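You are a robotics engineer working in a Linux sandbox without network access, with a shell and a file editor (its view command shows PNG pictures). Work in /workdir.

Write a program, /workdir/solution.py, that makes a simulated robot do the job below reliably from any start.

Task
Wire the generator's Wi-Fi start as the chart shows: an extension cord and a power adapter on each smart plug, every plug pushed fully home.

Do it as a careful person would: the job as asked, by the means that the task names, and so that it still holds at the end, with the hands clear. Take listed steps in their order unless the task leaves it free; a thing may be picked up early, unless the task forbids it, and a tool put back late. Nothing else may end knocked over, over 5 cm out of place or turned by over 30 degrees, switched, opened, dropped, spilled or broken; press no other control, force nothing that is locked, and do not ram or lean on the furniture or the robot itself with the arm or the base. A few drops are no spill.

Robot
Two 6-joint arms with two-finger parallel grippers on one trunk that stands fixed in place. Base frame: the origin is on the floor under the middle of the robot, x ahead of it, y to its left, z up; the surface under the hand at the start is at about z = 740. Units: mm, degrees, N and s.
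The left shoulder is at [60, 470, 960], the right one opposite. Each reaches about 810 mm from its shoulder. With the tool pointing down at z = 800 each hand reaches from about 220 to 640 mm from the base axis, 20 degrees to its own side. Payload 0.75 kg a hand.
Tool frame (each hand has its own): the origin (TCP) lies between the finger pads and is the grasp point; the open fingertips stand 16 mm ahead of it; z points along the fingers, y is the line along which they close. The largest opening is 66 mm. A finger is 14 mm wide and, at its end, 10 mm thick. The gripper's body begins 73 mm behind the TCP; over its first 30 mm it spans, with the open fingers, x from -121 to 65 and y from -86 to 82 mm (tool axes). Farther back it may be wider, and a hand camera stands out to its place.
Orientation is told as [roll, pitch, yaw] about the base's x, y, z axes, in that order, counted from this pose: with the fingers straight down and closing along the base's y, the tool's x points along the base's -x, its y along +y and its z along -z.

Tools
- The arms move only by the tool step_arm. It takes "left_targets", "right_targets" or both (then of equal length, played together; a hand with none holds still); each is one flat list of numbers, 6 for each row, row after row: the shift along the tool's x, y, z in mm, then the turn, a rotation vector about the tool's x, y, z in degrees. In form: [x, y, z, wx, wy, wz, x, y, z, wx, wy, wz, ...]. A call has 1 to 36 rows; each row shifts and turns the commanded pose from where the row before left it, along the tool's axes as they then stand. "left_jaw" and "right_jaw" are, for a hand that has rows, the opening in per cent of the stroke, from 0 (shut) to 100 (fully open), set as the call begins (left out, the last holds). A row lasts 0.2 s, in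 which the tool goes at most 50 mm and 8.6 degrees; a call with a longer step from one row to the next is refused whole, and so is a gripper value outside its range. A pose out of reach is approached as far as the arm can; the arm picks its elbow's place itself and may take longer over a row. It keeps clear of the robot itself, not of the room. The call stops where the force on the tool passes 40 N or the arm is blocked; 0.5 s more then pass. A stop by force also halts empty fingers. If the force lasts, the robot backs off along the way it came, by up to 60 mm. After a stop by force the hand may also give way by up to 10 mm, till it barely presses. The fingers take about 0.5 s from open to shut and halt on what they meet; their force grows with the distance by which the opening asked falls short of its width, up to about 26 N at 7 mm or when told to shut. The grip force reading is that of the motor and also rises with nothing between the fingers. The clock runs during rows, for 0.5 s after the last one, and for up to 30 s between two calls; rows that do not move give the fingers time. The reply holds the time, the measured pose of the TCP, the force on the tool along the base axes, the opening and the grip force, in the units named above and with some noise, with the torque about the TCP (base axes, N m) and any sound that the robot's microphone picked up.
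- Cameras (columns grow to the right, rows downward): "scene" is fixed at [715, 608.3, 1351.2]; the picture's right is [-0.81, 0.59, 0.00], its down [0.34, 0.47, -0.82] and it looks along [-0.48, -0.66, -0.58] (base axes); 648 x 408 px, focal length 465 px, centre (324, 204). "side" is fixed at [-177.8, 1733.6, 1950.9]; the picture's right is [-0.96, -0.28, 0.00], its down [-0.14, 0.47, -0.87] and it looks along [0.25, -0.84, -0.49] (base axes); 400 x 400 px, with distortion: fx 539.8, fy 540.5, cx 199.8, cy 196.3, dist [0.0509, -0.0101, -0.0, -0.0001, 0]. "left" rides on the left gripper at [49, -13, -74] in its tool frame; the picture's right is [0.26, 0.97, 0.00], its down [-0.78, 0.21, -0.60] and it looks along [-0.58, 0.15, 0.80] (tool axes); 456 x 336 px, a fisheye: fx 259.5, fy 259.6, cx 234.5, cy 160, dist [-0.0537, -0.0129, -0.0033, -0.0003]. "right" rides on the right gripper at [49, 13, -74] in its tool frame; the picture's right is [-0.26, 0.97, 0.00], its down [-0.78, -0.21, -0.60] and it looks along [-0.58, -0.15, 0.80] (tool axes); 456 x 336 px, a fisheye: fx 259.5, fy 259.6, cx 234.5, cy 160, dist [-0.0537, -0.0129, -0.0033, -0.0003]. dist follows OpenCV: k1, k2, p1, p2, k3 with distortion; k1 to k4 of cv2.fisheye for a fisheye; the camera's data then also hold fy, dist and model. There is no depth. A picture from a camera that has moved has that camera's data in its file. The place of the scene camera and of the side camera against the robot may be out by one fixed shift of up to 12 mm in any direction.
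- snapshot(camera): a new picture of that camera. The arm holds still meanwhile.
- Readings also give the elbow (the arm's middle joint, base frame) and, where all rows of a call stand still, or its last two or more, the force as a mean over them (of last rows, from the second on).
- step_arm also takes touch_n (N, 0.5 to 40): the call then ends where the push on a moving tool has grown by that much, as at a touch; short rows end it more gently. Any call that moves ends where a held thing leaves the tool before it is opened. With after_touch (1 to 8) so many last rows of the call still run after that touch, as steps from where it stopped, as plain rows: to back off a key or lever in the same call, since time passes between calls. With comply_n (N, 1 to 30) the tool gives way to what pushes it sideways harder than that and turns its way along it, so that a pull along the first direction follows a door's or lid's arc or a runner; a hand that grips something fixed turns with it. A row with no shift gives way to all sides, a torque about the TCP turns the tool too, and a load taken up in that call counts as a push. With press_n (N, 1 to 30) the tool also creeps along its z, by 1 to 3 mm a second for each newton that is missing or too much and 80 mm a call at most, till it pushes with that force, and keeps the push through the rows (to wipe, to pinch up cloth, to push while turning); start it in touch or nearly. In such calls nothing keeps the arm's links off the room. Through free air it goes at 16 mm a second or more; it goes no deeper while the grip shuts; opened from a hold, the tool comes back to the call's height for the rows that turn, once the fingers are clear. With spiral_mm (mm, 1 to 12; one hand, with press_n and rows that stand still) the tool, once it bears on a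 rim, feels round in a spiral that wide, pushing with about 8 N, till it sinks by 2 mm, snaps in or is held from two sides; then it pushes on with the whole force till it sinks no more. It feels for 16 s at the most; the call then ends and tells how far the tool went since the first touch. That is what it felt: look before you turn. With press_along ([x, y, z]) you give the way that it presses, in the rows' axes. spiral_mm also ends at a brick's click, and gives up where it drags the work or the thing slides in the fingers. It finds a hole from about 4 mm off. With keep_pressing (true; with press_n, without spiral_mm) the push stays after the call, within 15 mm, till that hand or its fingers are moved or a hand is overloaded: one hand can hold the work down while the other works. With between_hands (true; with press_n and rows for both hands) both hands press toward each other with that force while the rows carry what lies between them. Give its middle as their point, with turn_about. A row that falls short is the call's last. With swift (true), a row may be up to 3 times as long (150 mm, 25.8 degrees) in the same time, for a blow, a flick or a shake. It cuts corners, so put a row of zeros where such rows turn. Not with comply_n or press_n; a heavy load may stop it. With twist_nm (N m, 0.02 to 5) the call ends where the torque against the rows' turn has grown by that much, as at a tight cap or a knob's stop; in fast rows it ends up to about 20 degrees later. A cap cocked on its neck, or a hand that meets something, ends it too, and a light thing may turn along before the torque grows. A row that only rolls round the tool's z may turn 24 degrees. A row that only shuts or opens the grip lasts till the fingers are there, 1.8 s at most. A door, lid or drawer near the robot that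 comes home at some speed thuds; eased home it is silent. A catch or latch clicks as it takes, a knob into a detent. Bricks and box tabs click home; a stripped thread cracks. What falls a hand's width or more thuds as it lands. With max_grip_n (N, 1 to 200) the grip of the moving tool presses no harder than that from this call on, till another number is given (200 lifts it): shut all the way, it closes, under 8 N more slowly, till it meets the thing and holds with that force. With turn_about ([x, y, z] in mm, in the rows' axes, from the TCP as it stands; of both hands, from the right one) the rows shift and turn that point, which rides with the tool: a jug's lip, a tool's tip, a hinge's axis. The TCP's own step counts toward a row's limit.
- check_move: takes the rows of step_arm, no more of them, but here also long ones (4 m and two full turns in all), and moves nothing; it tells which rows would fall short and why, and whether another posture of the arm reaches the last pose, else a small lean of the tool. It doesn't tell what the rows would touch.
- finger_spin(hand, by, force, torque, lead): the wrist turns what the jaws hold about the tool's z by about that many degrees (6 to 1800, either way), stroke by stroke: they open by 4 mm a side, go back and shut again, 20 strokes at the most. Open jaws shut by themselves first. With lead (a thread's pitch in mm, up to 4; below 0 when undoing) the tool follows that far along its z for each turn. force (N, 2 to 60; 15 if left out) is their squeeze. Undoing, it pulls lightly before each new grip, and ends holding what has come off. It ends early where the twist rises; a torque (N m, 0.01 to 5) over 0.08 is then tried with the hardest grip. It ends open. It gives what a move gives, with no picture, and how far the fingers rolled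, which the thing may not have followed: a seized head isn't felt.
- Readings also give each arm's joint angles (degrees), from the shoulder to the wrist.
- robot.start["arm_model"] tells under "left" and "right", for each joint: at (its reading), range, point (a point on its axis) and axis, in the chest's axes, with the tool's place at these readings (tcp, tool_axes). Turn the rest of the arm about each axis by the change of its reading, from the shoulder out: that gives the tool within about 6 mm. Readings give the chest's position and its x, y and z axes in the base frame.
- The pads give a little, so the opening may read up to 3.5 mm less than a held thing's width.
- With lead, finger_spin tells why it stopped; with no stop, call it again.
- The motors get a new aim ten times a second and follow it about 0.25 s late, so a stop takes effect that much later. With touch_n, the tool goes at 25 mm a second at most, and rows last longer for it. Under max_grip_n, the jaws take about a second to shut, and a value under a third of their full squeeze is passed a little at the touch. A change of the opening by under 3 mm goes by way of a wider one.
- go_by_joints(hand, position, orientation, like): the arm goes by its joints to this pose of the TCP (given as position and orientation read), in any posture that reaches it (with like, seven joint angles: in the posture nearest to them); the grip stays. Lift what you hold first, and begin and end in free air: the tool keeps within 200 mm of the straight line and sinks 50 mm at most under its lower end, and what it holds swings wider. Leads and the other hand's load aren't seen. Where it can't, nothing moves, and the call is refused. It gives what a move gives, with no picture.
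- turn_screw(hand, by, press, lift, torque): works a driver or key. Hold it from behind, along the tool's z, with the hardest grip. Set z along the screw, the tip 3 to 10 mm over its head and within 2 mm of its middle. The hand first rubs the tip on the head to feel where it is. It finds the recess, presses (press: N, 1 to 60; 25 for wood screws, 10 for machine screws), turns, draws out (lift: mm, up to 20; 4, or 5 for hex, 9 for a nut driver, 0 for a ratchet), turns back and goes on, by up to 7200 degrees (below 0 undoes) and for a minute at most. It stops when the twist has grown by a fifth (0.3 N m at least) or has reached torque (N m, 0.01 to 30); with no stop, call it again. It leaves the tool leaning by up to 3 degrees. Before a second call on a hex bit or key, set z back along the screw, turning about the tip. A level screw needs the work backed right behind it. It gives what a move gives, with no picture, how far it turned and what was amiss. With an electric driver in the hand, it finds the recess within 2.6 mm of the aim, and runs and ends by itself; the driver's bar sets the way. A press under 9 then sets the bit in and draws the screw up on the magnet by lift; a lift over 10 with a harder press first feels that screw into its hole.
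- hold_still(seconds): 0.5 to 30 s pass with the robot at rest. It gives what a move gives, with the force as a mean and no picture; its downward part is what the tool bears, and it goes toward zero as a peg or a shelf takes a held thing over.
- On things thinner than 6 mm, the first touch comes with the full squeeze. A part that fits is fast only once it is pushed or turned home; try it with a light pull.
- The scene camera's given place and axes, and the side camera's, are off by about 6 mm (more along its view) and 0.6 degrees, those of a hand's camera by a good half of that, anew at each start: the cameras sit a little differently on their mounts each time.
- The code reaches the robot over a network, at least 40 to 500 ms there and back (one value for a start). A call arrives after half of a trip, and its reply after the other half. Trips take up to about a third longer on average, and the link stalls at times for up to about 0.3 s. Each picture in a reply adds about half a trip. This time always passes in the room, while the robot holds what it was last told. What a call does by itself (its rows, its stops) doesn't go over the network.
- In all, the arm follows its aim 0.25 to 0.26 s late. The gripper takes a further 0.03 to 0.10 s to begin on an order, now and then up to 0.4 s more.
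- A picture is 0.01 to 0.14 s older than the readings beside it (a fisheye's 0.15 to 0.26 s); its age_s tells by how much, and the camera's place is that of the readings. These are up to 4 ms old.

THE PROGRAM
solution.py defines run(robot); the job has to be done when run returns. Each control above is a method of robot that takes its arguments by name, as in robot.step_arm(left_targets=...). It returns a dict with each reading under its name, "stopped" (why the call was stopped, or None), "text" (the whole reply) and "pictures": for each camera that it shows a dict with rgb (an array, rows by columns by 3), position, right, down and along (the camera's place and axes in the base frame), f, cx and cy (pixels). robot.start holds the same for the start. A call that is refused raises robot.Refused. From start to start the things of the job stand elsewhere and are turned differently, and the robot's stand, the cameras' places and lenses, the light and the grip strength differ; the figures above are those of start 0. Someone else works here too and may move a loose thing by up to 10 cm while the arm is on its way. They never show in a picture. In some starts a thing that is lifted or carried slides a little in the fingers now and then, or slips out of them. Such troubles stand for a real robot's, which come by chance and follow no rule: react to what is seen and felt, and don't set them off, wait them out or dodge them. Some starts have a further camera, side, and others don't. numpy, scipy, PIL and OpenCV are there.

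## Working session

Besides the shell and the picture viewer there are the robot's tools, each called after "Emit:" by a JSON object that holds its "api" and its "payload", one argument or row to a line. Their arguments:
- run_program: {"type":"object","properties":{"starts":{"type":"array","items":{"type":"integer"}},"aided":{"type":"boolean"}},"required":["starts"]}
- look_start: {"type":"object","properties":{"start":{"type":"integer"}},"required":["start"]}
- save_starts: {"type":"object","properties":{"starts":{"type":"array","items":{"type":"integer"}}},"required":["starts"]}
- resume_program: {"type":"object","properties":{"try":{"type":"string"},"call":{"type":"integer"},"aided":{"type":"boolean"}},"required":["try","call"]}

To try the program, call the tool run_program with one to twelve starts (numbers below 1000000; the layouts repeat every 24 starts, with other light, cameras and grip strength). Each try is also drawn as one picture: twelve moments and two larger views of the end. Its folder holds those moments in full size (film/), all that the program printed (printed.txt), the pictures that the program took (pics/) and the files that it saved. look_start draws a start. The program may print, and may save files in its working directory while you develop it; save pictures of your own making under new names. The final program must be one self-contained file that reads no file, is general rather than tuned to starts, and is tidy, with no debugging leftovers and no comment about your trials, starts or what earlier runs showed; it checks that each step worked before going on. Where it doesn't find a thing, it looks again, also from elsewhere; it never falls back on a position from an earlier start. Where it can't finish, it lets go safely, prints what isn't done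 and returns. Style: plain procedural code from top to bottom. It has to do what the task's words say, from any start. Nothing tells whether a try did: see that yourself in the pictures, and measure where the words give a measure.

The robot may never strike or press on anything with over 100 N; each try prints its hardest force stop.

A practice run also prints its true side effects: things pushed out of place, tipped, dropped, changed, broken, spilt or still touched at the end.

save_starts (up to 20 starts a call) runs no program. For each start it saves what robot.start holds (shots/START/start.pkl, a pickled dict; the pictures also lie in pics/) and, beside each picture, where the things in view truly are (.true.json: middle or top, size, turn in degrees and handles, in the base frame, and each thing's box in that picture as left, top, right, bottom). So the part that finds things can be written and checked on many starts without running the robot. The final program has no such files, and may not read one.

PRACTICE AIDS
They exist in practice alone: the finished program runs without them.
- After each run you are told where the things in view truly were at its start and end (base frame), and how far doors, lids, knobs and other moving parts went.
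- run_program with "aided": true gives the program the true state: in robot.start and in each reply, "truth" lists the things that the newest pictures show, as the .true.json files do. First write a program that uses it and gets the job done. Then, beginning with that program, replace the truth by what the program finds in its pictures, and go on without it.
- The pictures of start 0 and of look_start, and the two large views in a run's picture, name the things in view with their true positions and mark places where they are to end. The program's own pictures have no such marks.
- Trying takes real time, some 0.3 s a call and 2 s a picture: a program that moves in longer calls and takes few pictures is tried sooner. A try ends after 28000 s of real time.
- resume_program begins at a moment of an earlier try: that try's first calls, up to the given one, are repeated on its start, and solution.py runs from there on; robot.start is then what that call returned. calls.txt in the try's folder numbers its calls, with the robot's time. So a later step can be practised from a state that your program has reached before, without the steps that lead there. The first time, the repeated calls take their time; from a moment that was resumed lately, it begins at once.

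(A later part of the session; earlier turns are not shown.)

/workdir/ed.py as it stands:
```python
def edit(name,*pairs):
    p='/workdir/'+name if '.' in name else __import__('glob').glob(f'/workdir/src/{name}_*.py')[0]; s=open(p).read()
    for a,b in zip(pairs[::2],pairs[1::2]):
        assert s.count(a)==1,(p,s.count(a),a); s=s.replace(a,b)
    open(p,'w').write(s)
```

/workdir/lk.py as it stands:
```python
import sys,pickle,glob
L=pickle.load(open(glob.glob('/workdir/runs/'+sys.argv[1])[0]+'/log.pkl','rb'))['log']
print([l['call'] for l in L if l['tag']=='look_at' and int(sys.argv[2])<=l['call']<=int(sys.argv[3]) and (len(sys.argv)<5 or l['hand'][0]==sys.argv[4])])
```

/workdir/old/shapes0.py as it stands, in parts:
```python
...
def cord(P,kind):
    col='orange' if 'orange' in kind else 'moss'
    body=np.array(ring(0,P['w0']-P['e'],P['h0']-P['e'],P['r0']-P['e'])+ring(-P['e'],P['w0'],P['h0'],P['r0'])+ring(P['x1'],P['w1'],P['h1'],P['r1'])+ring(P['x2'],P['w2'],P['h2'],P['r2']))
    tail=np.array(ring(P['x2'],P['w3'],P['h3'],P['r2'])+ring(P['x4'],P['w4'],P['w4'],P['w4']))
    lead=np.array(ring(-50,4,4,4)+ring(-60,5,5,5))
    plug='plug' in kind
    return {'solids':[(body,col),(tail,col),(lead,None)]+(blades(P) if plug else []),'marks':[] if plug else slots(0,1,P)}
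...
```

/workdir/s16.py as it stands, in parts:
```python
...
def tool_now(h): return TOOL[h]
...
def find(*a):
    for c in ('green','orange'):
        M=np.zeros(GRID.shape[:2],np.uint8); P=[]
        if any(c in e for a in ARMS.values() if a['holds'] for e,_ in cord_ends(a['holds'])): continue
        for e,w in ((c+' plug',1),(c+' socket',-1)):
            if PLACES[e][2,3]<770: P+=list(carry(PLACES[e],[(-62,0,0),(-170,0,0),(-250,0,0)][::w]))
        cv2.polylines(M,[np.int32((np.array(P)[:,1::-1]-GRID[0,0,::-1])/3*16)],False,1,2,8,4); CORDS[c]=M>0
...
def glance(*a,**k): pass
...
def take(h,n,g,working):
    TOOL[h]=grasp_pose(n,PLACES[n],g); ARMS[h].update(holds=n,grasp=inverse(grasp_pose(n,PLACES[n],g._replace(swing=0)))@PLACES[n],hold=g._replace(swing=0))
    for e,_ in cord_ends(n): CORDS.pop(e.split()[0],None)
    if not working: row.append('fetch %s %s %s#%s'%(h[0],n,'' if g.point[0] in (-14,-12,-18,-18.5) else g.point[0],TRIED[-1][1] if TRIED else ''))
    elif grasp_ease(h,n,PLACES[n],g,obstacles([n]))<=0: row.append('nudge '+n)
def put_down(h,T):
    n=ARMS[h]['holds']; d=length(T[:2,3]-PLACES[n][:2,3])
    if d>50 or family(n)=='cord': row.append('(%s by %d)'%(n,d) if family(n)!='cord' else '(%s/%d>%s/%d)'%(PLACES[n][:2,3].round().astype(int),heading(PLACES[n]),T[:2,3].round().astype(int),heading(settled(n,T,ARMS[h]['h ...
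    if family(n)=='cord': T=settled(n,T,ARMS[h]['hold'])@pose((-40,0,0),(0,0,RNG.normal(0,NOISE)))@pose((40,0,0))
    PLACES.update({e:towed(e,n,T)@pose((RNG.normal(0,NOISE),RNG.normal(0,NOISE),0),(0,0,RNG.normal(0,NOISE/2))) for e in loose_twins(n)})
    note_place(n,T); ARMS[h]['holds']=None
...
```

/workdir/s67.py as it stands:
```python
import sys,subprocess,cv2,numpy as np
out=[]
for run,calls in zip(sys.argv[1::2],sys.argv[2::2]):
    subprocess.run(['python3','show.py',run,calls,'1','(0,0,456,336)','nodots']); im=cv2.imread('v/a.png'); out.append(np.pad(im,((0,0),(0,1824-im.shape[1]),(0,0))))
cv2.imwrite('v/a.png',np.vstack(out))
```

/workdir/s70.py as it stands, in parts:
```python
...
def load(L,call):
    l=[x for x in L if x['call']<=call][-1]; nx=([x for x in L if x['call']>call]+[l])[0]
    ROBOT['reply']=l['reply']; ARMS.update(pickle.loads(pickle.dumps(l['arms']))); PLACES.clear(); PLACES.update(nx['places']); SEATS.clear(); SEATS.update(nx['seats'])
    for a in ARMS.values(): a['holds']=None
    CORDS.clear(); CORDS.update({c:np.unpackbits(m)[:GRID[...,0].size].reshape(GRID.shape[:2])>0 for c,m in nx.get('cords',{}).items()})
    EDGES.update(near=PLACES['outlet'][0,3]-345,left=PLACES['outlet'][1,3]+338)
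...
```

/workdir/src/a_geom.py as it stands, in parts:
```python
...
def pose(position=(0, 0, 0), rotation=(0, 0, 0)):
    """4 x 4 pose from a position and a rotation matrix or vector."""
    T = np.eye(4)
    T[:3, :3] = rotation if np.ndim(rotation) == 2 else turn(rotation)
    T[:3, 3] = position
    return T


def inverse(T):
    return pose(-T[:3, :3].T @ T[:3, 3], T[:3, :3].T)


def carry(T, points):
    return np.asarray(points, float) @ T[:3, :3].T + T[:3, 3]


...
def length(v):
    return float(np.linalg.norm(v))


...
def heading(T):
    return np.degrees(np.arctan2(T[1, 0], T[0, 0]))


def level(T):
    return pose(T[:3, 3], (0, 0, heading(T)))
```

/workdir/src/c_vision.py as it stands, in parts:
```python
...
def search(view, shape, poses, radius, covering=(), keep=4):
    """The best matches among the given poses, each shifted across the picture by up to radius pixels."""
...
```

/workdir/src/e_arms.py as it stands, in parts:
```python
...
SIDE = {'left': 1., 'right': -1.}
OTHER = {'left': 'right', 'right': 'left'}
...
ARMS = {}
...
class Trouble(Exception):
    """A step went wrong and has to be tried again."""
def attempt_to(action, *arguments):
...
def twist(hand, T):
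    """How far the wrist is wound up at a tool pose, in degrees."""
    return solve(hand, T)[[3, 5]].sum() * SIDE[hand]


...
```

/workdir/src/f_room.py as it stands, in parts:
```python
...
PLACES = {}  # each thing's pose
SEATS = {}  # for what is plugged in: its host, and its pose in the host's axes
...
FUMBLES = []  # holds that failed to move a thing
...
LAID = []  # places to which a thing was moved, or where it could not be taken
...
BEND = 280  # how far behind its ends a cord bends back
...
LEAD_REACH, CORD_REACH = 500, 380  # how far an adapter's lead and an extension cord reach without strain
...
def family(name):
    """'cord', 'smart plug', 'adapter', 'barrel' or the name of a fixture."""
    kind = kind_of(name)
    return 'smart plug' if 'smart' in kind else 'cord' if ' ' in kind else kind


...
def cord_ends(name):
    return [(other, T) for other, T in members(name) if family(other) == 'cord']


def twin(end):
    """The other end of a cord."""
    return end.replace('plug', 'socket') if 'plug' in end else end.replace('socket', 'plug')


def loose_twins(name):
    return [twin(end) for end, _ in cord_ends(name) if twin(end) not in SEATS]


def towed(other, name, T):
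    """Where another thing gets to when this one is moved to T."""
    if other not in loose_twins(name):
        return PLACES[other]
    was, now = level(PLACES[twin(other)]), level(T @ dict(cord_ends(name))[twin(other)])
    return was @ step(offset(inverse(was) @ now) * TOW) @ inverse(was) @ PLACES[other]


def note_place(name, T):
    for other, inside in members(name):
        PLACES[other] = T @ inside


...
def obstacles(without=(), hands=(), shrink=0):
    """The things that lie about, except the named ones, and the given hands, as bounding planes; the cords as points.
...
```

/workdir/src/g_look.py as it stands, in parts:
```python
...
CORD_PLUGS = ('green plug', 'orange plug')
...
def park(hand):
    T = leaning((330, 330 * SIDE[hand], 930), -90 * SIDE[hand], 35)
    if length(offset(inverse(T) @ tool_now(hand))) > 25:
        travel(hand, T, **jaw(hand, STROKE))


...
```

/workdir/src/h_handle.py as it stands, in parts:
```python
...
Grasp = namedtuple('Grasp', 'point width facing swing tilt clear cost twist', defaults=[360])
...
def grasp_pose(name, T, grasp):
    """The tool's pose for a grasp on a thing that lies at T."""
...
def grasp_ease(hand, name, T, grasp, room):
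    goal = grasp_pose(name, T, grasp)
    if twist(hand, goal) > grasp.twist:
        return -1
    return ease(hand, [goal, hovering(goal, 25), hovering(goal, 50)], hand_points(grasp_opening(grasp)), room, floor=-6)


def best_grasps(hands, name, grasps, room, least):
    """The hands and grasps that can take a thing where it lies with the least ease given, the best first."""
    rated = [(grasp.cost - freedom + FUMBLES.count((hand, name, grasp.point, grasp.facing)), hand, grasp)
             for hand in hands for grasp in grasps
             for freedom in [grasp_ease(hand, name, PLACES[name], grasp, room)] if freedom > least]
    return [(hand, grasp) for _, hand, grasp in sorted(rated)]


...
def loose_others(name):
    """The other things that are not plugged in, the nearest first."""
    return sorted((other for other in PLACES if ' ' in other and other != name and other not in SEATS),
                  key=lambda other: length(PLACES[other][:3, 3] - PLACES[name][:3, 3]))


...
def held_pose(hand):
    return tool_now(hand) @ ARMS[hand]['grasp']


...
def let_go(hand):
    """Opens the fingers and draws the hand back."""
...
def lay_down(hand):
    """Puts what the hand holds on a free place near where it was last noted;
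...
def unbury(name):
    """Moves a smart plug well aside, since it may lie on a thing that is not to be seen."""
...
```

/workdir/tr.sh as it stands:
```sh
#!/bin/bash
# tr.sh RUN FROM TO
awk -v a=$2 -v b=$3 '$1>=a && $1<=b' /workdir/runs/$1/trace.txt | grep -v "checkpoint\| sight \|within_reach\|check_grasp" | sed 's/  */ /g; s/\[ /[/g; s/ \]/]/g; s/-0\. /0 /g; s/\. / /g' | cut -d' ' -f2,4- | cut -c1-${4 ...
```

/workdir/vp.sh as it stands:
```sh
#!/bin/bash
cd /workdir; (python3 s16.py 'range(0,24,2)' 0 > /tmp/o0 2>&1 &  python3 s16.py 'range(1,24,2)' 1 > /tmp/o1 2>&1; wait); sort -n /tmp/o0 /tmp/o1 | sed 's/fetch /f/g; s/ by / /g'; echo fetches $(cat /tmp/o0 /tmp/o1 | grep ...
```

```bash
cd /workdir; ./tr.sh 043_start178 160 225 170 | grep -v "^[0-9]* \(fit\|pair\|run_up\|tips\|pads\|l p\|r p\|opening\|before\|checkpoint\|slide\|park\|push\|enter\)"; python3 - <<'E'
import pickle,numpy as np
np.set_printoptions(precision=0,suppress=True)
L=pickle.load(open('runs/043_start178/log.pkl','rb'))['log']
for l in L:
    if 165<=l['call']<=230 and l['tag']=='look_at': print(l['call'],{n:(T[:3,3],round(np.degrees(np.arctan2(T[1,0],T[0,0])))) for n,T in l['places'].items() if n.split()[0] in('green','orange')})
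E
python3 lk.py 043_start178 160 260; python3 s67.py 043_start178 "$(python3 lk.py 043_start178 165 260 | python3 -c 'print(eval(input())[:4])')" 043_start202 "$(python3 lk.py 043_start202 175 260 | python3 -c 'print(eval(input())[:4])')"
```

```text
166 stand_by [313 231 760.]/-119
167 pick left green socket 0
167 find left green socket
167 glance left green socket [309.8 225.5 750.5] 0 200
169 take left green socket G((-14, 0) f0 s0 t35) True
179 meeting green socket [0 0 0.]/180
179 meet [338 204 795.]/-30 [376 129 791.]/153
182 insert right green socket [0 0 0.]/180
210 TEXT ['heard: snap']
211 let_go left
213 glance left green plug [370 251.8 748.3]
216 lay_down right
216 put_down right [403 105 756.]/97
219 let_go right
221 join red smart plug 180 STOP adapter [-37 0 0.]/0
222 find left red smart plug
222 glance left red smart plug [545.8 -8.3 755.5] 0 200
222 glance left red smart plug [545.8 -8.3 755.5] -50 270
224 rearrange left red smart plug 180
224 tow red smart plug 0
224 fetch red smart plug  0 left
225 find right red smart plug
225 glance right red smart plug [548.3 -9.2 755.5] 0 200
225 glance right red smart plug [548.3 -9.2 755.5] -50 270
169 {'green smart plug': (array([405., -43., 756.]), 89), 'green socket': (array([303., 214., 750.]), -119), 'green plug': (array([375., 196., 748.]), -98), 'orange plug': (array([523., 176., 750.]), -71), 'orange socket': (array([465., 151., 750.]), -71)}
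215 {'green smart plug': (array([405., -43., 756.]), 89), 'green socket': (array([303., 214., 749.]), -119), 'green plug': (array([370., 252., 748.]), -46), 'orange plug': (array([523., 176., 750.]), -71), 'orange socket': (array([464., 151., 750.]), -71)}
224 {'green smart plug': (array([402., 112., 770.]), 98), 'green socket': (array([402., 112., 770.]), -82), 'green plug': (array([386., 122., 770.]), -80), 'orange plug': (array([523., 176., 750.]), -71), 'orange socket': (array([465., 163., 751.]), -55)}
227 {'green smart plug': (array([402., 112., 770.]), 98), 'green socket': (array([402., 112., 770.]), -82), 'green plug': (array([386., 122., 770.]), -80), 'orange plug': (array([523., 176., 750.]), -71), 'orange socket': (array([473., 171., 751.]), -39)}
[169, 215, 224, 227, 241, 244, 259]
```

View /workdir/v/a.png

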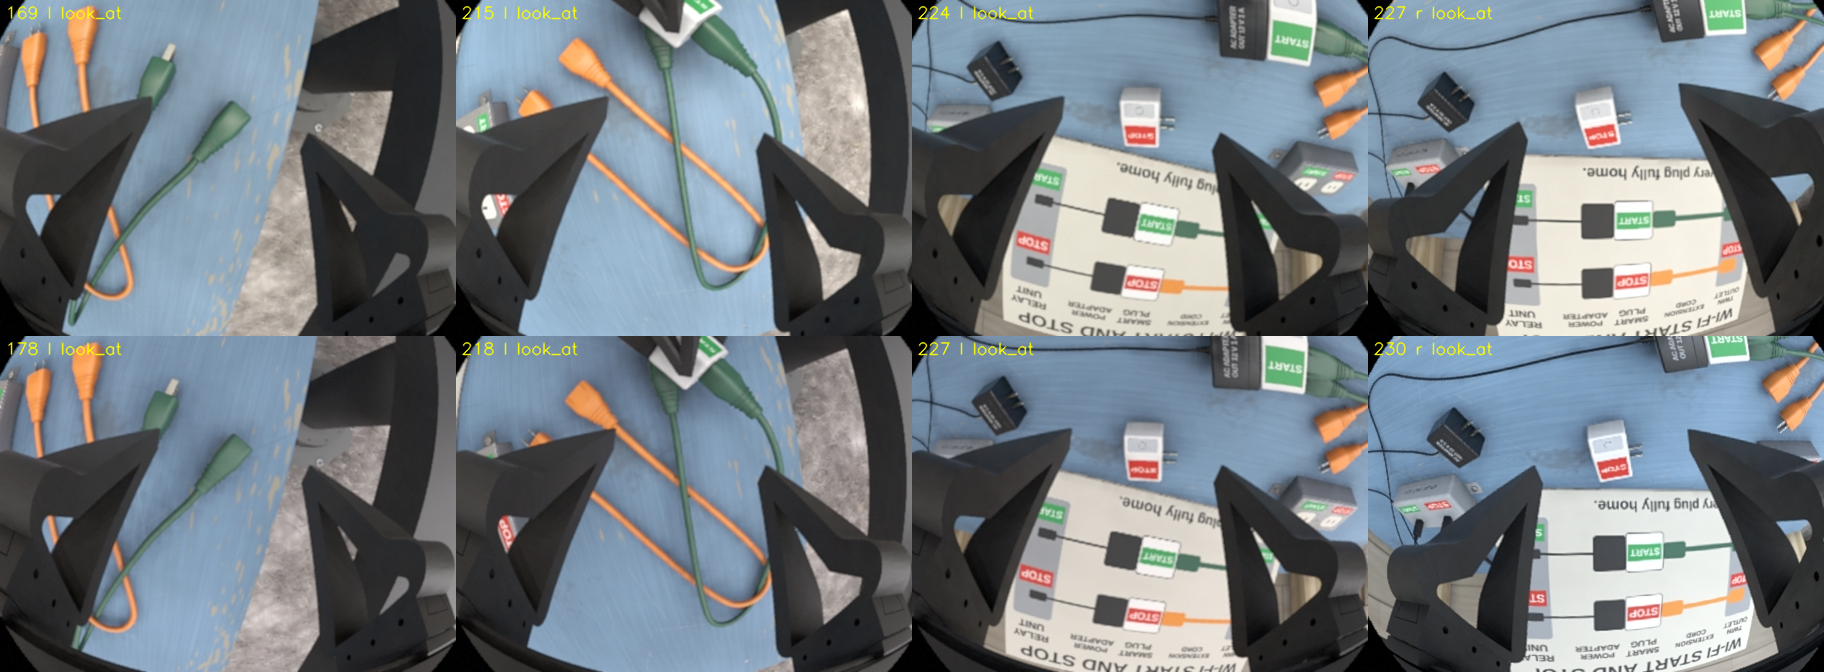

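```bash
cd /workdir; ./tr.sh 043_start208 338 470 150 | grep -v "^[0-9]* \(fit\|run_up\|pads\|l p\|r p\|opening\|before\|checkpoint\|slide\|park\|push\|enter\|pair\|glance\|find\)" | head -70; cat src/a_geom.py | sed -n 1,70p
```

```text
339 join red smart plug 180 STOP adapter [-37 0 0.]/0
342 pick right STOP adapter
344 take right STOP adapter G((-18, 0) f0 s0 t29) True
360 stand_by [558 39 760.]/-64
361 pick left red smart plug 180
363 take left red smart plug G((-18.5, 5.1) f180 s0 t32) True
372 meeting red smart plug [-37 0 0.]/0
372 meet [516 -21 833.]/-78 [537 -101 834.]/101
375 insert right red smart plug [-37 0 0.]/0
380 tips [-8.1 2.8 -0.4] ang [0.5 0.7 -0.4]
383 tips [-3.5 0.3 0.3] ang [0.3 0.3 -0.5]
386 tips [3.5 -0.1 -0.5] ang [0.3 1.2 -0.4]
394 TEXT ['stopped in row 2 (left hand): the arm was blocked (arm near the other arm); the commanded pose is now the measured one']
394 TROUBLE stopped in row 2 (left hand): the arm was blocked (arm near the other arm); the commanded pose is now the measured one
397 tips [13 0 -0.4] ang [0.5 0.4 0.7]
405 TEXT ['stopped in row 3 (left hand): the arm was blocked (arm near the other arm); the commanded pose is now the measured one']
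405 TROUBLE stopped in row 3 (left hand): the arm was blocked (arm near the other arm); the commanded pose is now the measured one
408 tips [12.9 0 -0.6] ang [0.6 1.1 0.6]
416 TEXT ['stopped in row 3 (left hand): the arm was blocked (arm near the other arm); the commanded pose is now the measured one']
416 TROUBLE stopped in row 3 (left hand): the arm was blocked (arm near the other arm); the commanded pose is now the measured one
419 tips [12.9 0 -0.7] ang [0.8 1.1 0.8]
427 TEXT ['stopped in row 3 (left hand): the arm was blocked (arm near the other arm); the commanded pose is now the measured one']
427 TROUBLE stopped in row 3 (left hand): the arm was blocked (arm near the other arm); the commanded pose is now the measured one
430 tips [13 0 -0.6] ang [0.8 0.6 0.8]
430 let_go right
433 lay_down left
433 put_down left [387 -97 756.]/103
436 let_go left
438 join orange socket 0 red smart plug [0 0 0.]/180
441 pick right red smart plug
443 take right red smart plug G((-18.5, 5.1) f0 s0 t35) True
453 stand_by [314 27 759.]/-108
454 pick left orange socket 0
456 take left orange socket G((-14, 0) f0 s0 t35) True
464 TEXT ['stopped in row 1 (left hand): the force on the tool passed its limit at 40 N (the readings are from after the stop); the commanded pose is 
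464 TROUBLE stopped in row 1 (left hand): the force on the tool passed its limit at 40 N (the readings are from after the stop); the commanded pose is
464 recover
466 lay_down right
466 put_down right [393 -94 756.]/102
468 let_go right
from collections import namedtuple
from contextlib import suppress
from functools import cache
from itertools import permutations, product

import cv2
import numpy as np
from scipy.linalg import block_diag
from scipy.optimize import least_squares
from scipy.spatial import ConvexHull, KDTree
from scipy.spatial.transform import Rotation


# ---------------------------------------------------------------- poses

def turn(vector):
    """Rotation matrix of a rotation vector in degrees."""
    return cv2.Rodrigues(np.radians(np.array(vector, float)))[0]


def angles(R):
    """Rotation vector in degrees of a rotation matrix."""
    return Rotation.from_matrix(R[:3, :3]).as_rotvec(degrees=True)


def pose(position=(0, 0, 0), rotation=(0, 0, 0)):
    """4 x 4 pose from a position and a rotation matrix or vector."""
    T = np.eye(4)
    T[:3, :3] = rotation if np.ndim(rotation) == 2 else turn(rotation)
    T[:3, 3] = position
    return T


def inverse(T):
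    return pose(-T[:3, :3].T @ T[:3, 3], T[:3, :3].T)


def carry(T, points):
    return np.asarray(points, float) @ T[:3, :3].T + T[:3, 3]


def step(six):
    """The pose of a small shift and turn, and below its reverse."""
    return pose(six[:3], six[3:])


def offset(T):
    return np.r_[T[:3, 3], angles(T)]


def length(v):
    return float(np.linalg.norm(v))


def wrap(degrees):
    return (degrees + 180) % 360 - 180


def heading(T):
    return np.degrees(np.arctan2(T[1, 0], T[0, 0]))


def level(T):
    return pose(T[:3, 3], (0, 0, heading(T)))
```

```bash
cd /workdir; grep -l "near the other arm" runs/*/trace.txt; ./tr.sh 043_start208 456 465 200; ./tr.sh 043_start184 217 226 200; python3 - <<'E'
import glob,re,collections
C=collections.Counter()
for d in sorted(glob.glob('/workdir/runs/03[4-9]_*')+glob.glob('/workdir/runs/04*')):
    try: tr=open(d+'/trace.txt').read().split('\n')
    except: continue
    last={}
    for i,t in enumerate(tr):
        m=re.search(r'take (\w+) .* t(\d+)\) True',t)
        if m: last[m[1]]=int(m[2])
        m=re.search(r'insert right (green smart plug|red smart plug)',t)
        if m and len(last)==2:
            nx=next((u for u in tr[i+1:] if 'snap' in u or 'near the other' in u or 'let_go' in u),'')
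            C[tuple(sorted(last.values())),'snap' if 'snap' in nx else 'near' if 'near' in nx else 'other']+=1
print(sorted(C.items()))
E
grep -h "force on the tool passed" runs/04*/trace.txt runs/03[678]*/trace.txt | grep -c TEXT
```

```text
runs/043_start208/trace.txt
456 take left orange socket G((-14, 0) f0 s0 t35) True
458 fit m0.95 sh1.00 d [1.2 0.7 0 1.4 0.4 0.2]
459 run_up miss [1.4 -2.3 -6.9 0.7 -0.6 0.3]
460 fit m0.91 sh1.00 d [0 0.4 1 -0.1 -0.5 -0.]
461 run_up miss [-0.8 0.4 -1.9 0 -0.1 0.2]
462 fit m0.91 sh1.00 d [-0.2 0.1 0.9 0.2 0.1 0.]
463 before shutting: miss (base) [1.6 0.5 0.5] F [-2.5 4.5 3.9]
464 TEXT ['stopped in row 1 (left hand): the force on the tool passed its limit at 40 N (the readings are from after the stop); the commanded pose is now the measured one']
464 TROUBLE stopped in row 1 (left hand): the force on the tool passed its limit at 40 N (the readings are from after the stop); the commanded pose is now the measured one
464 recover
217 take left green socket G((-14, 0) f0 s0 t35) True
219 fit m0.94 sh1.00 d [2.1 -0.1 0.7 -0.3 0.1 -0.2]
220 run_up miss [-1.2 1.3 0.4 -0.1 0.1 -0.4]
221 fit m0.86 sh1.00 d [0.4 0.9 1.3 -0.4 -1.1 0.2]
222 run_up miss [0.4 -0.4 -1.1 0.1 -0.2 -0.3]
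223 fit m0.88 sh1.00 d [0 -0.1 1.5 -0.6 -0.2 0.]
224 before shutting: miss (base) [2.4 -0.7 0.9] F [-3.9 9.1 9.8]
225 TEXT ['stopped in row 1 (left hand): the force on the tool passed its limit at 40 N (the readings are from after the stop); the commanded pose is now the measured one']
225 TROUBLE stopped in row 1 (left hand): the force on the tool passed its limit at 40 N (the readings are from after the stop); the commanded pose is now the measured one
225 recover
[(((29, 29), 'snap'), 1), (((29, 32), 'near'), 1), (((29, 35), 'other'), 1), (((29, 35), 'snap'), 21), (((32, 32), 'snap'), 1), (((32, 35), 'snap'), 30), (((35, 35), 'other'), 1), (((35, 35), 'snap'), 52)]
10
```

```bash
cd /workdir; ./tr.sh 043_start208 344 430 150 | grep "pads\|pair" | cut -c1-140 | head -12; python3 - <<'E'
import glob,re,collections
R=[]
for d in sorted(glob.glob('/workdir/runs/03[6-9]_*')+glob.glob('/workdir/runs/04*')):
    try: tr=open(d+'/trace.txt').read().split('\n')
    except: continue
    for i,t in enumerate(tr):
        m=re.search(r'insert right (green smart plug|red smart plug|green socket|orange socket)',t)
        if m:
            P=[re.search(r'pads \[\s*(\S+).*lean (-?\d+)',u) for u in tr[i+1:i+120]]; P=[p for p in P if p][:2]
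            nx=next((u for u in tr[i+1:] if 'snap' in u or 'near the other' in u or 'let_go' in u),'')
            if len(P)<2: continue
            import numpy as np
            x=[-float(P[0][1]),-float(P[1][1]) if 'socket' in m[1] else 37.1+float(P[1][1])]; t=np.radians([abs(int(p[2])) for p in P])
            gap=sum(x)-sum(68*np.cos(t)-75*np.sin(t))
            R.append((round(gap,1),m[1],np.round(x,1).tolist(),[p[2] for p in P],'snap' if 'snap' in nx else 'near' if 'near' in nx else 'other',d[-12:]))
for r in sorted(R)[:14]: print(r)
print(len(R))
E
```

```text
360 pads [-15.8 0.1 -3.1] lean 30
372 pads [-19.1 4.9 -4.3] lean -32
376 pads [-15.9 0.1 -3.1] lean 30
377 pads [-19.2 4.9 -4.2] lean -32
380 pair [0.91, 0.51, 0.93, 0.85] dX [-2.3 -0.5 -0.3 -0.3 -0.1 0.] slip [-0.1 0.1 -0.2 0.2 0.7 0.] [-0.1 0 -0.1 0 0.3 -0.]
380 pair [0.91, 0.07, 0.93, 0.57] dX [0.5 -1.2 3.2 -0.3 1.3 0.] slip [0.1 0 0.2 0 -0.6 -0.] [0 0 0.1 0 -0.1 0.]
380 pair [0.91, 0.51, 0.92, 0.85] dX [-2.3 -0.4 -0.4 -0.2 -0.2 0.] slip [-0.1 0.1 -0.2 0.2 0.7 0.] [-0.1 0 -0.1 0 0.2 -0.]
380 pair [0.91, 0.5, 0.93, 0.85] dX [-2.3 -0.5 -0.4 -0.3 -0.2 -0.] slip [-0.1 0.1 -0.1 0.1 0.6 0.] [-0.1 0 -0.1 0 0.2 -0.]
380 pair [0.91, 0.51, 0.93, 0.85] dX [-2.3 -0.5 -0.3 -0.2 -0.1 0.] slip [-0.1 0.1 -0.2 0.2 0.7 0.] [-0.1 0 -0.1 0 0.3 -0.]
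380 pair [0.91, 0.51, 0.92, 0.85] dX [-2.3 -0.5 -0.3 -0.2 -0.2 0.] slip [-0.1 0.1 -0.2 0.2 0.7 0.] [-0.1 0 -0.1 0 0.3 -0.]
380 pair [0.91, 0.52, 0.93, 0.86] dX [-2.3 -0.5 -0.3 -0.2 -0.2 -0.] slip [-0.1 0.1 -0.2 0.2 0.7 0.] [-0.1 0 -0.1 0 0.3 -0.]
383 pair [0.88, 0.54, 0.93, 0.79] dX [-0.1 0 0.6 -0.1 -0.6 0.] slip [-0.1 0 -0.1 0 0.5 0.] [0 0 0 0 0 0.]
(np.float64(-8.4), 'green smart plug', [18.7, 19.1], ['29', '-29'], 'snap', '038_start103')
(np.float64(-7.8), 'orange socket', [15.6, 12.4], ['35', '29'], 'snap', '042_start165')
(np.float64(-7.0), 'orange socket', [17.0, 13.5], ['34', '29'], 'snap', '038_start117')
(np.float64(-6.8), 'green socket', [16.5, 14.3], ['32', '31'], 'snap', '042_start164')
(np.float64(-6.0), 'green socket', [16.6, 14.9], ['34', '29'], 'snap', '041_start137')
(np.float64(-5.9), 'green smart plug', [17.7, 17.3], ['35', '-26'], 'other', '042_start144')
(np.float64(-5.8), 'green socket', [16.8, 15.0], ['30', '33'], 'snap', '043_start184')
(np.float64(-5.7), 'green socket', [17.0, 14.9], ['32', '31'], 'snap', '038_start111')
(np.float64(-5.6), 'green socket', [17.0, 15.0], ['32', '31'], 'snap', '042_start151')
(np.float64(-5.6), 'orange socket', [15.2, 15.0], ['35', '29'], 'snap', '041_start141')
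(np.float64(-5.5), 'red smart plug', [15.9, 17.9], ['30', '-32'], 'near', '043_start208')
(np.float64(-5.4), 'orange socket', [17.9, 14.3], ['32', '31'], 'snap', '038_start111')
(np.float64(-5.2), 'green socket', [17.9, 14.5], ['32', '31'], 'snap', '038_start117')
(np.float64(-4.8), 'green socket', [16.4, 14.6], ['32', '32'], 'snap', '043_start186')
214
```

```bash
cd /workdir; cp /tmp/o0 /tmp/p0; cp /tmp/o1 /tmp/p1; cat > e32.py <<'E'
from ed import edit
edit('i','''    let_go(OTHER[keeper])
    if keeper == 'right':
        PLACES[twin(host)] = towed(twin(host), name, held_pose(keeper))
        glance('left', twin(host), PLACES[twin(host)][:3, 3], distance=230)
    park(OTHER[keeper])
    note_place(ARMS[keeper]['holds'], held_pose(keeper))
    lay_down(keeper)
''','''    let_go(OTHER[keeper])
    place = held_pose(keeper)
    if keeper == 'right':
        ahead = carry(inverse(PLACES[host]), place[:3, 3])[0]
        place = level(PLACES[host] @ pose((ahead, 0, 0)) @ seat)
        PLACES[twin(host)] = towed(twin(host), name, place)
        glance('left', twin(host), PLACES[twin(host)][:3, 3], distance=230)
    park(OTHER[keeper])
    note_place(ARMS[keeper]['holds'], place)
    lay_down(keeper)
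''','''"""Plugs a thing, with the right hand, into a host in the left, and lays both down by the smart plug."""''',
'''"""Plugs a thing, with the right hand, into a host in the left, and lays both down by the smart plug;
    a socket back on the line where it lay, since the cord's plug lies beside that."""''')
edit('h',"'cord': (0, 4, -4)}.get(family(name), (0,))","'cord': (0, 4, -4, 9, -9, 15, -15)}.get(family(name), (0,))",
'''    if name in CORD_PLUGS and not by_cord:
        grasps += [Grasp((13, 0), 14, facing, 0, tilt, 3, .7)
                   for facing, tilt in ((180, 24), (180, 35), (0, -24), (0, -35), (0, -43))]
''','''    if not by_cord and (name in CORD_PLUGS or cord_ends(name)[:1] and family(name) != 'cord'):
        point, width, clear = ((13, 0), 14, 3) if name in CORD_PLUGS else ((17, 0), 26.6, 9)
        grasps += [Grasp(point, width, facing, 0, tilt, clear, .7)
                   for facing, tilt in ((180, 24), (180, 35), (0, -24), (0, -35), (0, -43))]
''')
E
python3 e32.py; grep -n "" src/h_handle.py | sed -n 12,60p
```

```text
12:        'smart plug': ((-18.5, 5.1), 61.7, 3.), 'adapter': ((-18, 0), 55.4, 3.)}
13:
14:
15:def working_grasps(name, facing=0):
16:    """The grasps that leave a thing's mating face free and in the camera's sight."""
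17:    point, width, clear = PADS[family(name)]
18:    swings = {'barrel': (0, 5, -5, 10, -10, 20, -20), 'cord': (0, 4, -4, 9, -9, 15, -15)}.get(family(name), (0,))
19:    corded = any(family(other) != 'smart plug' for other, _ in members(name))
20:    most = CORDED_TWIST if corded else 360
21:    costs = (0, .3, .05, .3, .75) if name in CORD_PLUGS or 'barrel' in name else (0, .15, .15, .4, .45)
22:    return [Grasp(point, width, facing, swing, tilt, clear, abs(swing) * width / 300 + cost, most)
23:            for tilt, cost in zip((35, 32, 39, 43, 29.5), costs) for swing in swings]
24:
25:
26:def next_grasps(name):
27:    """The hand and the plainest grasp for a loose thing's next joint, if it has one to make."""
28:    joined = [family(other) for other, _ in members(name)]
29:    if joined[0] == 'smart plug':
30:        takers = [('left', 180)] if 'adapter' not in joined else [('right', 0)] if 'cord' not in joined else []
31:    else:
32:        takers = [('left' if joined[0] == 'cord' else 'right', 0)]
33:    return [(hand, working_grasps(name, facing)[0]) for hand, facing in takers]
34:
35:
36:def carrying_grasps(name, by_cord=False):
37:    """The grasps that serve just to move a thing: also above a cord that lies beside it, by its tail or prongs,
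38:    or across its faces. Or else those by its cord."""
39:    point, width, clear = PADS[family(name)]
40:    holds = {'cord': [(point, width, 0, 3, 0), (point, width, 0, 9, .15), ((-40, 0), 17, 0, 3, .3)]
41:             + [((-6, y), width, 0, 6, .4) for y in (-3, 3)],
42:             'barrel': [(point, width, 0, clear, 0)],
43:             'smart plug': [(point, width, 0, 9, 0), ((-18.5, 22), 37.1, 90, 9, .1), ((-18.5, -19), 37.1, 90, 9, .2)],
44:             'adapter': [(point, width, 0, 9, 0)] + [((-18, y), 35.9, 90, 9, .2) for y in (-20, 20)]}[family(name)]
45:    if by_cord:
46:        holds = [((x, 0), 8, 0, 1.5, -x / 150) for x in (-70, -95, -120, -145) if family(name) == 'cord']
47:    grasps = [Grasp(point, width, facing + flip, swing, tilt, clear, cost + abs(tilt) / 150 + abs(swing) / 40)
48:              for point, width, facing, clear, cost in holds if not facing or len(members(name)) == 1
49:              for flip in (0, 180) for swing in ((0, 12, -12) if width < 40 else (0,))
50:              for tilt in (0, 12, -12, 24, -24, 35, -35, -43, -50)]
51:    if not by_cord and (name in CORD_PLUGS or cord_ends(name)[:1] and family(name) != 'cord'):
52:        point, width, clear = ((13, 0), 14, 3) if name in CORD_PLUGS else ((17, 0), 26.6, 9)
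53:        grasps += [Grasp(point, width, facing, 0, tilt, clear, .7)
54:                   for facing, tilt in ((180, 24), (180, 35), (0, -24), (0, -35), (0, -43))]
55:    return [grasp for grasp in grasps if in_sight(name, grasp)]
56:
57:
58:def in_sight(name, grasp):
59:    """Whether the camera sees the thing well from just above a grasp."""
60:    camera = hovering(grasp_pose(name, np.eye(4), grasp), 25) @ MOUNTS['left']
```

```bash
cd /workdir; cat > e33.py <<'E'
from ed import edit
edit('h',"if not by_cord and (name in CORD_PLUGS or cord_ends(name)[:1] and family(name) != 'cord'):","if not by_cord and cord_ends(name) and 'socket' not in name:",
'''also above a cord that lies beside it, by its tail or prongs,
    or across its faces. Or else those by its cord."""''','''also above a cord that lies beside it, by its tail, its prongs
    or the socket on them, or across its faces. Or else those by its cord."""''',
'''            if mover != seen_by:
                find(mover, name)
            FUMBLES.append((mover, name, grasp.point, grasp.facing))
            take(mover, name, grasp, False)
            put_down(mover, place)
            FUMBLES.pop()
            LAID.append((name, place[:3, 3]))
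''','''            if mover != seen_by:
                seek(mover, name)
            if grasp_ease(mover, name, PLACES[name], grasp, obstacles([name], shrink=10)) > -.2:
                FUMBLES.append((mover, name, grasp.point, grasp.facing))
                take(mover, name, grasp, False)
                put_down(mover, place)
                FUMBLES.pop()
                LAID.append((name, place[:3, 3]))
''',
'''"""Moves a thing, with one of the given hands, to a place that passes a test; tells whether it could."""''',
'''"""Moves a thing, with one of the given hands, to a place that passes a test; tells whether there was a way.
    If a closer look shows that the thing lies otherwise than thought, it is left for a new plan."""''',
'''    for other in loose_others(name)[:3]:
        for _, grasp in best_grasps(hands, name, grasps, obstacles([name, other]), .15)[:1]:
''','''    for other in [other for other in loose_others(name)[:3] if shrink or name not in loose_twins(other)]:
        for _, grasp in best_grasps(hands, name, grasps, obstacles([name, other]), .15)[:1]:
''',
'''def rearrange(hand, name, facing):''','''def seek(hand, name):
    """Finds a thing, if need be under a smart plug."""
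    if not attempt_to(find, hand, name):
        if family(name) == 'smart plug' or any(arm['holds'] for arm in ARMS.values()) or not unbury(name):
            raise Trouble(f'the {name} is lost')
        find(hand, name)


def rearrange(hand, name, facing):''',
'''    ways = [(tow, name, 0), (fetch, SIDE, name, within, 0, hand), (make_way, [hand], name, working, 0), (tow, name, 8),
            (fetch, SIDE, name, within, 8, hand), (make_way, SIDE, name, carrying, 8), (hand_over, hand, name),
''','''    ways = [(fetch, SIDE, name, within, 0, hand), (make_way, [hand], name, working, 0),
            (fetch, SIDE, name, within, 8, hand), (tow, name, 0), (tow, name, 8),
            (make_way, SIDE, name, carrying, 8), (hand_over, hand, name),
''',
'''        if not attempt_to(find, hand, name):
            if busy or not unbury(name):
                raise Trouble(f'the {name} is out of reach')
            find(hand, name)
        choices = best_grasps([hand], name, grasps, obstacles([name], busy), 0 if moves or busy else .15)
''','''        seek(hand, name)
        choices = best_grasps([hand], name, grasps, obstacles([name], busy), 0 if moves or busy else .15)
        if not choices and family(name) == 'cord':
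            choices = best_grasps([hand], name, grasps, obstacles([name], busy, 6), .15)
''')
edit('f','''def crosses(name, T):
    """Whether a move to T takes a cord's end onto or across the strand that leads to its other end."""
    for end, inside in cord_ends(name):
        bend = (carry(PLACES[end], (-BEND, 0, 0)) + carry(PLACES[twin(end)], (-BEND, 0, 0))) / 2
        strand = PLACES[twin(end)][:3, 3] - bend
        was, now = (np.cross(strand, U[:3, 3] - bend)[2] / length(strand) for U in (PLACES[end], T @ inside))
        if end.replace('socket', 'plug') not in SEATS and now * np.sign(was) < min(abs(was), 40) - 8:
            return True
    return False
''','''def strand(end, T):
    """The two ends of the stretch of cord from its bend to an end that lies at T."""
    return (carry(PLACES[end], (-BEND, 0, 0)) + carry(PLACES[twin(end)], (-BEND, 0, 0))) / 2, T[:3, 3]


def beside(stretch, point):
    """How far a point lies to the left of a stretch, seen from above."""
    return np.cross(stretch[1] - stretch[0], point - stretch[0])[2] / length(stretch[1] - stretch[0])


def tangles(end, T):
    """How many strands of another loose cord lie across the strand to an end at T."""
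    own = strand(end, T)
    others = [strand(other, PLACES[other]) for plug in CORD_PLUGS if plug not in [*SEATS, end, twin(end)]
              for other in (plug, twin(plug))]
    return sum(all(beside(a, b[0]) * beside(a, b[1]) < 0 for a, b in ((own, other), (other, own))) for other in others)


def crosses(name, T):
    """Whether a move to T takes a loose cord's end onto or across its own other strand, or across the other cord."""
    for end, inside in cord_ends(name):
        was, now = (beside(strand(end, PLACES[twin(end)]), U[:3, 3]) for U in (PLACES[end], T @ inside))
        if end.replace('socket', 'plug') not in SEATS:
            return now * np.sign(was) < min(abs(was), 40) - 8 or tangles(end, T @ inside) > tangles(end, PLACES[end])
    return False
''',"LEAD_REACH, CORD_REACH =","CORD_PLUGS = ('green plug', 'orange plug')\nLEAD_REACH, CORD_REACH =")
edit('g',"CORD_PLUGS = ('green plug', 'orange plug')\n","")
E
python3 e33.py; grep -n "^def find" s16.py; time ./vp.sh
```

```text
8:def find(*a):
0 38s fr STOP barrel #0; (STOP barrel 134); fr START adapter #0; nudge green socket; fr redS #0; (redS 56); fr STOP adapter #0; fl green plug -40#0; ([309  -2]/-86>[329  38]/-81)
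1 34s fr STOP barrel #0; (STOP barrel 152); fr redS #0; fr STOP adapter #0; (redS 75); fr redS #; (redS 146)
2 59s fr redS #0; (redS 126); **there is no room for the redS**; fl redS 17#3; (redS 126); fr redS #; (redS 84)
3 6s fr redS #0; (redS 176); (redS 59); fr redS #; (redS 106)
4 25s (greenS 56); (greenS 123); fr redS #0; (redS 63); (redS 59); fl green plug #0; ([327   1]/-97>[373  62]/-79)
5 12s (greenS 99); fr redS #0; (redS 89); (redS 62); fr redS #
6 7s (greenS 80); fr redS #0; (redS 59); fr redS #
7 25s fr STOP barrel #0; (STOP barrel 141); fr START adapter #0; **there is no room for the greenS**; fr redS #0; (redS 65); fr or socket #0; ([510 -46]/-112>[420 -26]/-101); fr or plug #0; ([535 -98]/-102>[485 -56]/-88)
8 26s fr STOP barrel #0; (STOP barrel 126); fl redS #0; (redS 80); (redS 92); fr redS #; (redS 72)
9 8s (greenS 79); fr redS #0; (redS 67); fr STOP adapter #0
10 17s fr STOP barrel #0; (STOP barrel 134); meet green socket [ 17. -92.  56.]; **there is no room for the greenS**; fr redS #0; fr STOP adapter #0; (redS 82)
11 25s fr STOP barrel #2; (STOP barrel 152); fr greenS #0; (greenS 107); fr redS #0; (redS 67); (redS 95); nudge green plug
12 11s fr STOP barrel #0; (STOP barrel 134); fr START adapter #0; (greenS 99); fr STOP adapter #0; fl green plug -40#0; ([304  65]/-80>[301  85]/-82)
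13 15s fr STOP barrel #0; (STOP barrel 116); **there is no room for the greenS**; fl redS #0; (redS 130)
14 32s (greenS 189); fl redS #8; (redS 58); fl redS #0; (redS 65); fr redS #; (redS 164)
15 57s fr STOP barrel #0; (STOP barrel 134); fr STOP adapter #0; fl or socket -6#2; ([528 132]/-90>[514 114]/-78); nudge or socket; fl redS #3; (redS 128); fr redS #; (redS 101)
16 42s fr START barrel #0; (START barrel 62); fr STOP barrel #0; (STOP barrel 116); fl green socket #0; ([315 120]/-87>[295 120]/-89); (greenS 152); fr redS #0; (redS 216); (redS 59); fl or plug -40#0; ([343 -57]/-85>[343 -17]/-85); fl green plug -40#0; ([442  54]/-77>[502  74]/-66)
17 31s fr STOP barrel #0; (STOP barrel 52); (greenS 107); (greenS 80); fl redS #0; (redS 87); (redS 51); (redS 160); fl or plug -40#0; ([452 -61]/-88>[472 -41]/-84); fr redS #; (redS 60)
18 5s fr redS #0; (redS 101)
19 15s fr STOP barrel #0; (STOP barrel 134); (greenS 101); fr redS #0; (redS 104); fl green plug -40#0; ([355 -33]/-99>[518  47]/-72)
20 15s fr STOP barrel #0; (STOP barrel 79); fr greenS #0; **there is no room for the greenS**; fr redS #0; (redS 108); fr redS #
21 16s fr redS #0; (redS 139); fl or socket #0; ([494  78]/-121>[464  76]/-103); (redS 87); fr redS #; (redS 89)
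22 6s fr STOP barrel #0; fr redS #0; nudge green plug
23 48s fr STOP barrel #0; (STOP barrel 72); (greenS 50); (greenS 60); fr redS #0; (redS 91); (redS 56); (redS 121); fr redS #3; (redS 86); fr redS #; (redS 121)
fetches 77 old 77
real	4m52.552s
user	9m37.966s
sys	0m0.252s
```

```bash
cd /workdir; python3 - <<'E'
from ed import edit
edit('h',"start = twist(hand, grasp_pose(name, PLACES[name], grasp))","start = twist(hand, tool_now(hand) if ARMS[hand]['holds'] else grasp_pose(name, PLACES[name], grasp))")
E
(python3 s16.py '[2,10,13]' 0 > /tmp/q0 2>&1 &  python3 s16.py '[7,20]' 1 > /tmp/q1 2>&1; wait); cat /tmp/q0 /tmp/q1
```

```text
2 13s fetch r redS #0; (redS by 126); (redS by 126); fetch r redS #; (redS by 84)
10 22s fetch r STOP barrel #0; (STOP barrel by 134); meet green socket [ 17. -92.  56.]; (greenS by 123); fetch r redS #0; fetch r STOP adapter #0; (redS by 104); fetch l green plug #0; ([321  71]/-120>[284 109]/-118)
13 11s fetch r STOP barrel #0; (STOP barrel by 116); (greenS by 118); fetch l redS #0; (redS by 121); (redS by 56); fetch l green plug #0; ([325  63]/-87>[345 103]/-85)
7 28s fetch r STOP barrel #0; (STOP barrel by 141); fetch r START adapter #0; (greenS by 115); fetch r redS #0; (redS by 65); fetch r or socket #0; ([510 -46]/-112>[394 -47]/-116); fetch r or plug #0; ([522 -89]/-102>[448 -69]/-97); fetch r redS #; (redS by 87); nudge green plug
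20 17s fetch r STOP barrel #0; (STOP barrel by 79); fetch r greenS #0; (greenS by 119); fetch r redS #0; (redS by 52); fetch l green plug #0; ([330  84]/-105>[450 124]/-93)
```

```bash
cd /workdir; sort -n /tmp/p0 /tmp/p1 | sed 's/fetch /f/g; s/ by / /g' | grep "^\(2\|7\|10\|13\|20\|0\|16\) "; python3 - <<'E'
from ed import edit
edit('s16.py',"    n=ARMS[h]['holds']; d=length(T[:2,3]-PLACES[n][:2,3])\n","""    n=ARMS[h]['holds']; d=length(T[:2,3]-PLACES[n][:2,3]); B=lambda T:'%d,%d/%d'%(*T[:2,3],heading(T))
    if __import__('os').environ.get('V') and family(n)!='cord' and loose_twins(n): e=loose_twins(n)[0]; row.append('\\n   {%s held %s ref %s -> %s; plug %s -> %s}'%(n,B(held_pose(h)),B(PLACES[n]),B(T),B(PLACES[e]),B(towed(e,n,T))))
""")
E
export V=1; (python3 s16.py '[10,13]' 0 > /tmp/q0 2>&1 &  python3 s16.py '[7,20]' 1 > /tmp/q1 2>&1; wait); cat /tmp/q0 /tmp/q1;  export SRC=/workdir/old/src_043; (python3 s16.py '[10,13]' 0 > /tmp/q0 2>&1 &  python3 s16.py '[7,20]' 1 > /tmp/q1 2>&1; wait); cat /tmp/q0 /tmp/q1
```

```text
0 19s fr STOP barrel #1; (STOP barrel 134); fr START adapter #1; fl green socket #1; ([263  48]/-95>[256 111]/-109); (greenS 93); fr redS #1; (redS 56); fr STOP adapter #1; fl green plug -40#1; ([310  32]/-79>[330  52]/-75)
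2 17s fr redS #1; (redS 111); fl or socket #1; ([436  73]/-130>[446  70]/-108); (redS 100); fr redS #0; fr redS #; (redS 84)
7 108s fr STOP barrel #1; (STOP barrel 141); fr START adapter #1; (greenS 100); fr redS #1; (redS 65); fr or socket #1; ([510 -46]/-112>[420 -26]/-101); fr or plug #8; ([539 -96]/-103>[502 -37]/-101); fr redS #0
10 5s fr STOP barrel #1; (STOP barrel 134); meet green socket [ 17. -92.  56.]; fr redS #1; fr STOP adapter #1; (redS 102)
13 3s fr STOP barrel #1; (STOP barrel 116); (greenS 59); fl redS #1; (redS 161); fr greenS #0; (greenS 181)
16 24s fr START barrel #1; (START barrel 62); fr STOP barrel #1; (STOP barrel 116); fl green socket #1; ([315 120]/-87>[295 120]/-89); (greenS 186); fr redS #1; (redS 63); fl redS #1; (redS 121); fl or plug -40#4; ([355  57]/-108>[475  37]/-87); fl redS #; (redS 204)
20 12s fr STOP barrel #1; (STOP barrel 79); fr greenS #1; (greenS 80); fr redS #1; fl green plug -40#1; ([345 111]/-81>[345 131]/-80)
10 28s fetch r STOP barrel #0; (STOP barrel by 134); meet green socket [ 17. -92.  56.]; 
   {greenS held 324,125/126 ref 278,143/68 -> 313,25/83; plug 335,135/-132 -> 321,70/-120}; (greenS by 123); fetch r redS #0; fetch r STOP adapter #0; 
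   {redS held 445,90/90 ref 481,102/109 -> 417,21/124; plug 536,138/-71 -> 526,100/-59}; (redS by 104); fetch l green plug #0; ([321  71]/-120>[284 109]/-118)
13 12s fetch r STOP barrel #0; (STOP barrel by 116); 
   {greenS held 309,106/78 ref 288,120/56 -> 314,4/101; plug 339,90/-123 -> 325,62/-87}; (greenS by 118); fetch l redS #0; (redS by 121); (redS by 56); 
   {redS held 444,97/78 ref 444,97/77 -> 414,77/107; plug 505,91/-102 -> 493,98/-78}; fetch l green plug #0; ([325  63]/-87>[345 103]/-85)
7 35s fetch r STOP barrel #0; (STOP barrel by 141); fetch r START adapter #0; 
   {greenS held 271,-5/90 ref 249,7/59 -> 300,110/89; plug 302,-18/-120 -> 353,85/-96}; (greenS by 115); fetch r redS #0; (redS by 65); fetch r or socket #0; ([510 -46]/-112>[394 -47]/-116); 
   {redS held 364,-73/78 ref 364,-73/63 -> 360,-72/78; plug 515,-121/-114 -> 521,-88/-102}; fetch r or plug #0; ([522 -89]/-102>[448 -69]/-97); fetch r redS #; (redS by 87); nudge green plug
20 7s fetch r STOP barrel #0; (STOP barrel by 79); fetch r greenS #0; 
   {greenS held 318,158/78 ref 294,170/62 -> 310,52/77; plug 349,147/-117 -> 330,83/-105}; (greenS by 119); fetch r redS #0; 
   {redS held 450,92/66 ref 450,92/70 -> 415,53/115; plug 507,77/-114 -> 488,78/-77}; (redS by 52); fetch l green plug #0; ([330  84]/-105>[450 124]/-93)
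10 12s fetch r STOP barrel #1; (STOP barrel by 134); meet green socket [ 17. -92.  56.]; 
   {greenS held 324,125/126 ref 324,125/126 -> 325,85/126; plug 345,176/-85 -> 356,152/-85}; fetch r redS #1; fetch r STOP adapter #1; 
   {redS held 445,90/90 ref 445,90/90 -> 456,-11/119; plug 534,119/-86 -> 516,71/-62}; (redS by 102)
13 8s fetch r STOP barrel #1; (STOP barrel by 116); 
   {greenS held 309,106/78 ref 309,106/78 -> 304,47/93; plug 351,104/-106 -> 342,66/-94}; (greenS by 59); fetch l redS #1; (redS by 161); 
   {redS held 444,97/78 ref 444,97/78 -> 434,57/108; plug 505,91/-102 -> 495,85/-78}; fetch r greenS #0; 
   {greenS held 304,47/93 ref 304,47/93 -> 319,-133/108; plug 342,66/-94 -> 346,-70/-82}; (greenS by 181)
7 91s fetch r STOP barrel #1; (STOP barrel by 141); fetch r START adapter #1; 
   {greenS held 271,-5/90 ref 271,-5/90 -> 266,-105/105; plug 314,2/-96 -> 311,-68/-84}; (greenS by 100); fetch r redS #1; (redS by 65); fetch r or socket #1; ([510 -46]/-112>[420 -26]/-101); 
   {redS held 389,-62/78 ref 389,-62/78 -> 409,-62/78; plug 534,-98/-103 -> 539,-96/-103}; fetch r or plug #8; ([539 -96]/-103>[502 -37]/-101); fetch r redS #0; 
   {redS held 409,-62/78 ref 409,-62/78 -> 399,-102/108; plug 492,-35/-101 -> 467,-36/-77}
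20 6s fetch r STOP barrel #1; (STOP barrel by 79); fetch r greenS #1; 
   {greenS held 318,158/78 ref 318,158/78 -> 308,79/108; plug 359,156/-105 -> 344,110/-81}; (greenS by 80); fetch r redS #1; 
   {redS held 450,92/66 ref 450,92/66 -> 416,74/111; plug 505,74/-117 -> 491,89/-81}; fetch l green plug -40#1; ([345 111]/-81>[345 131]/-80)
```

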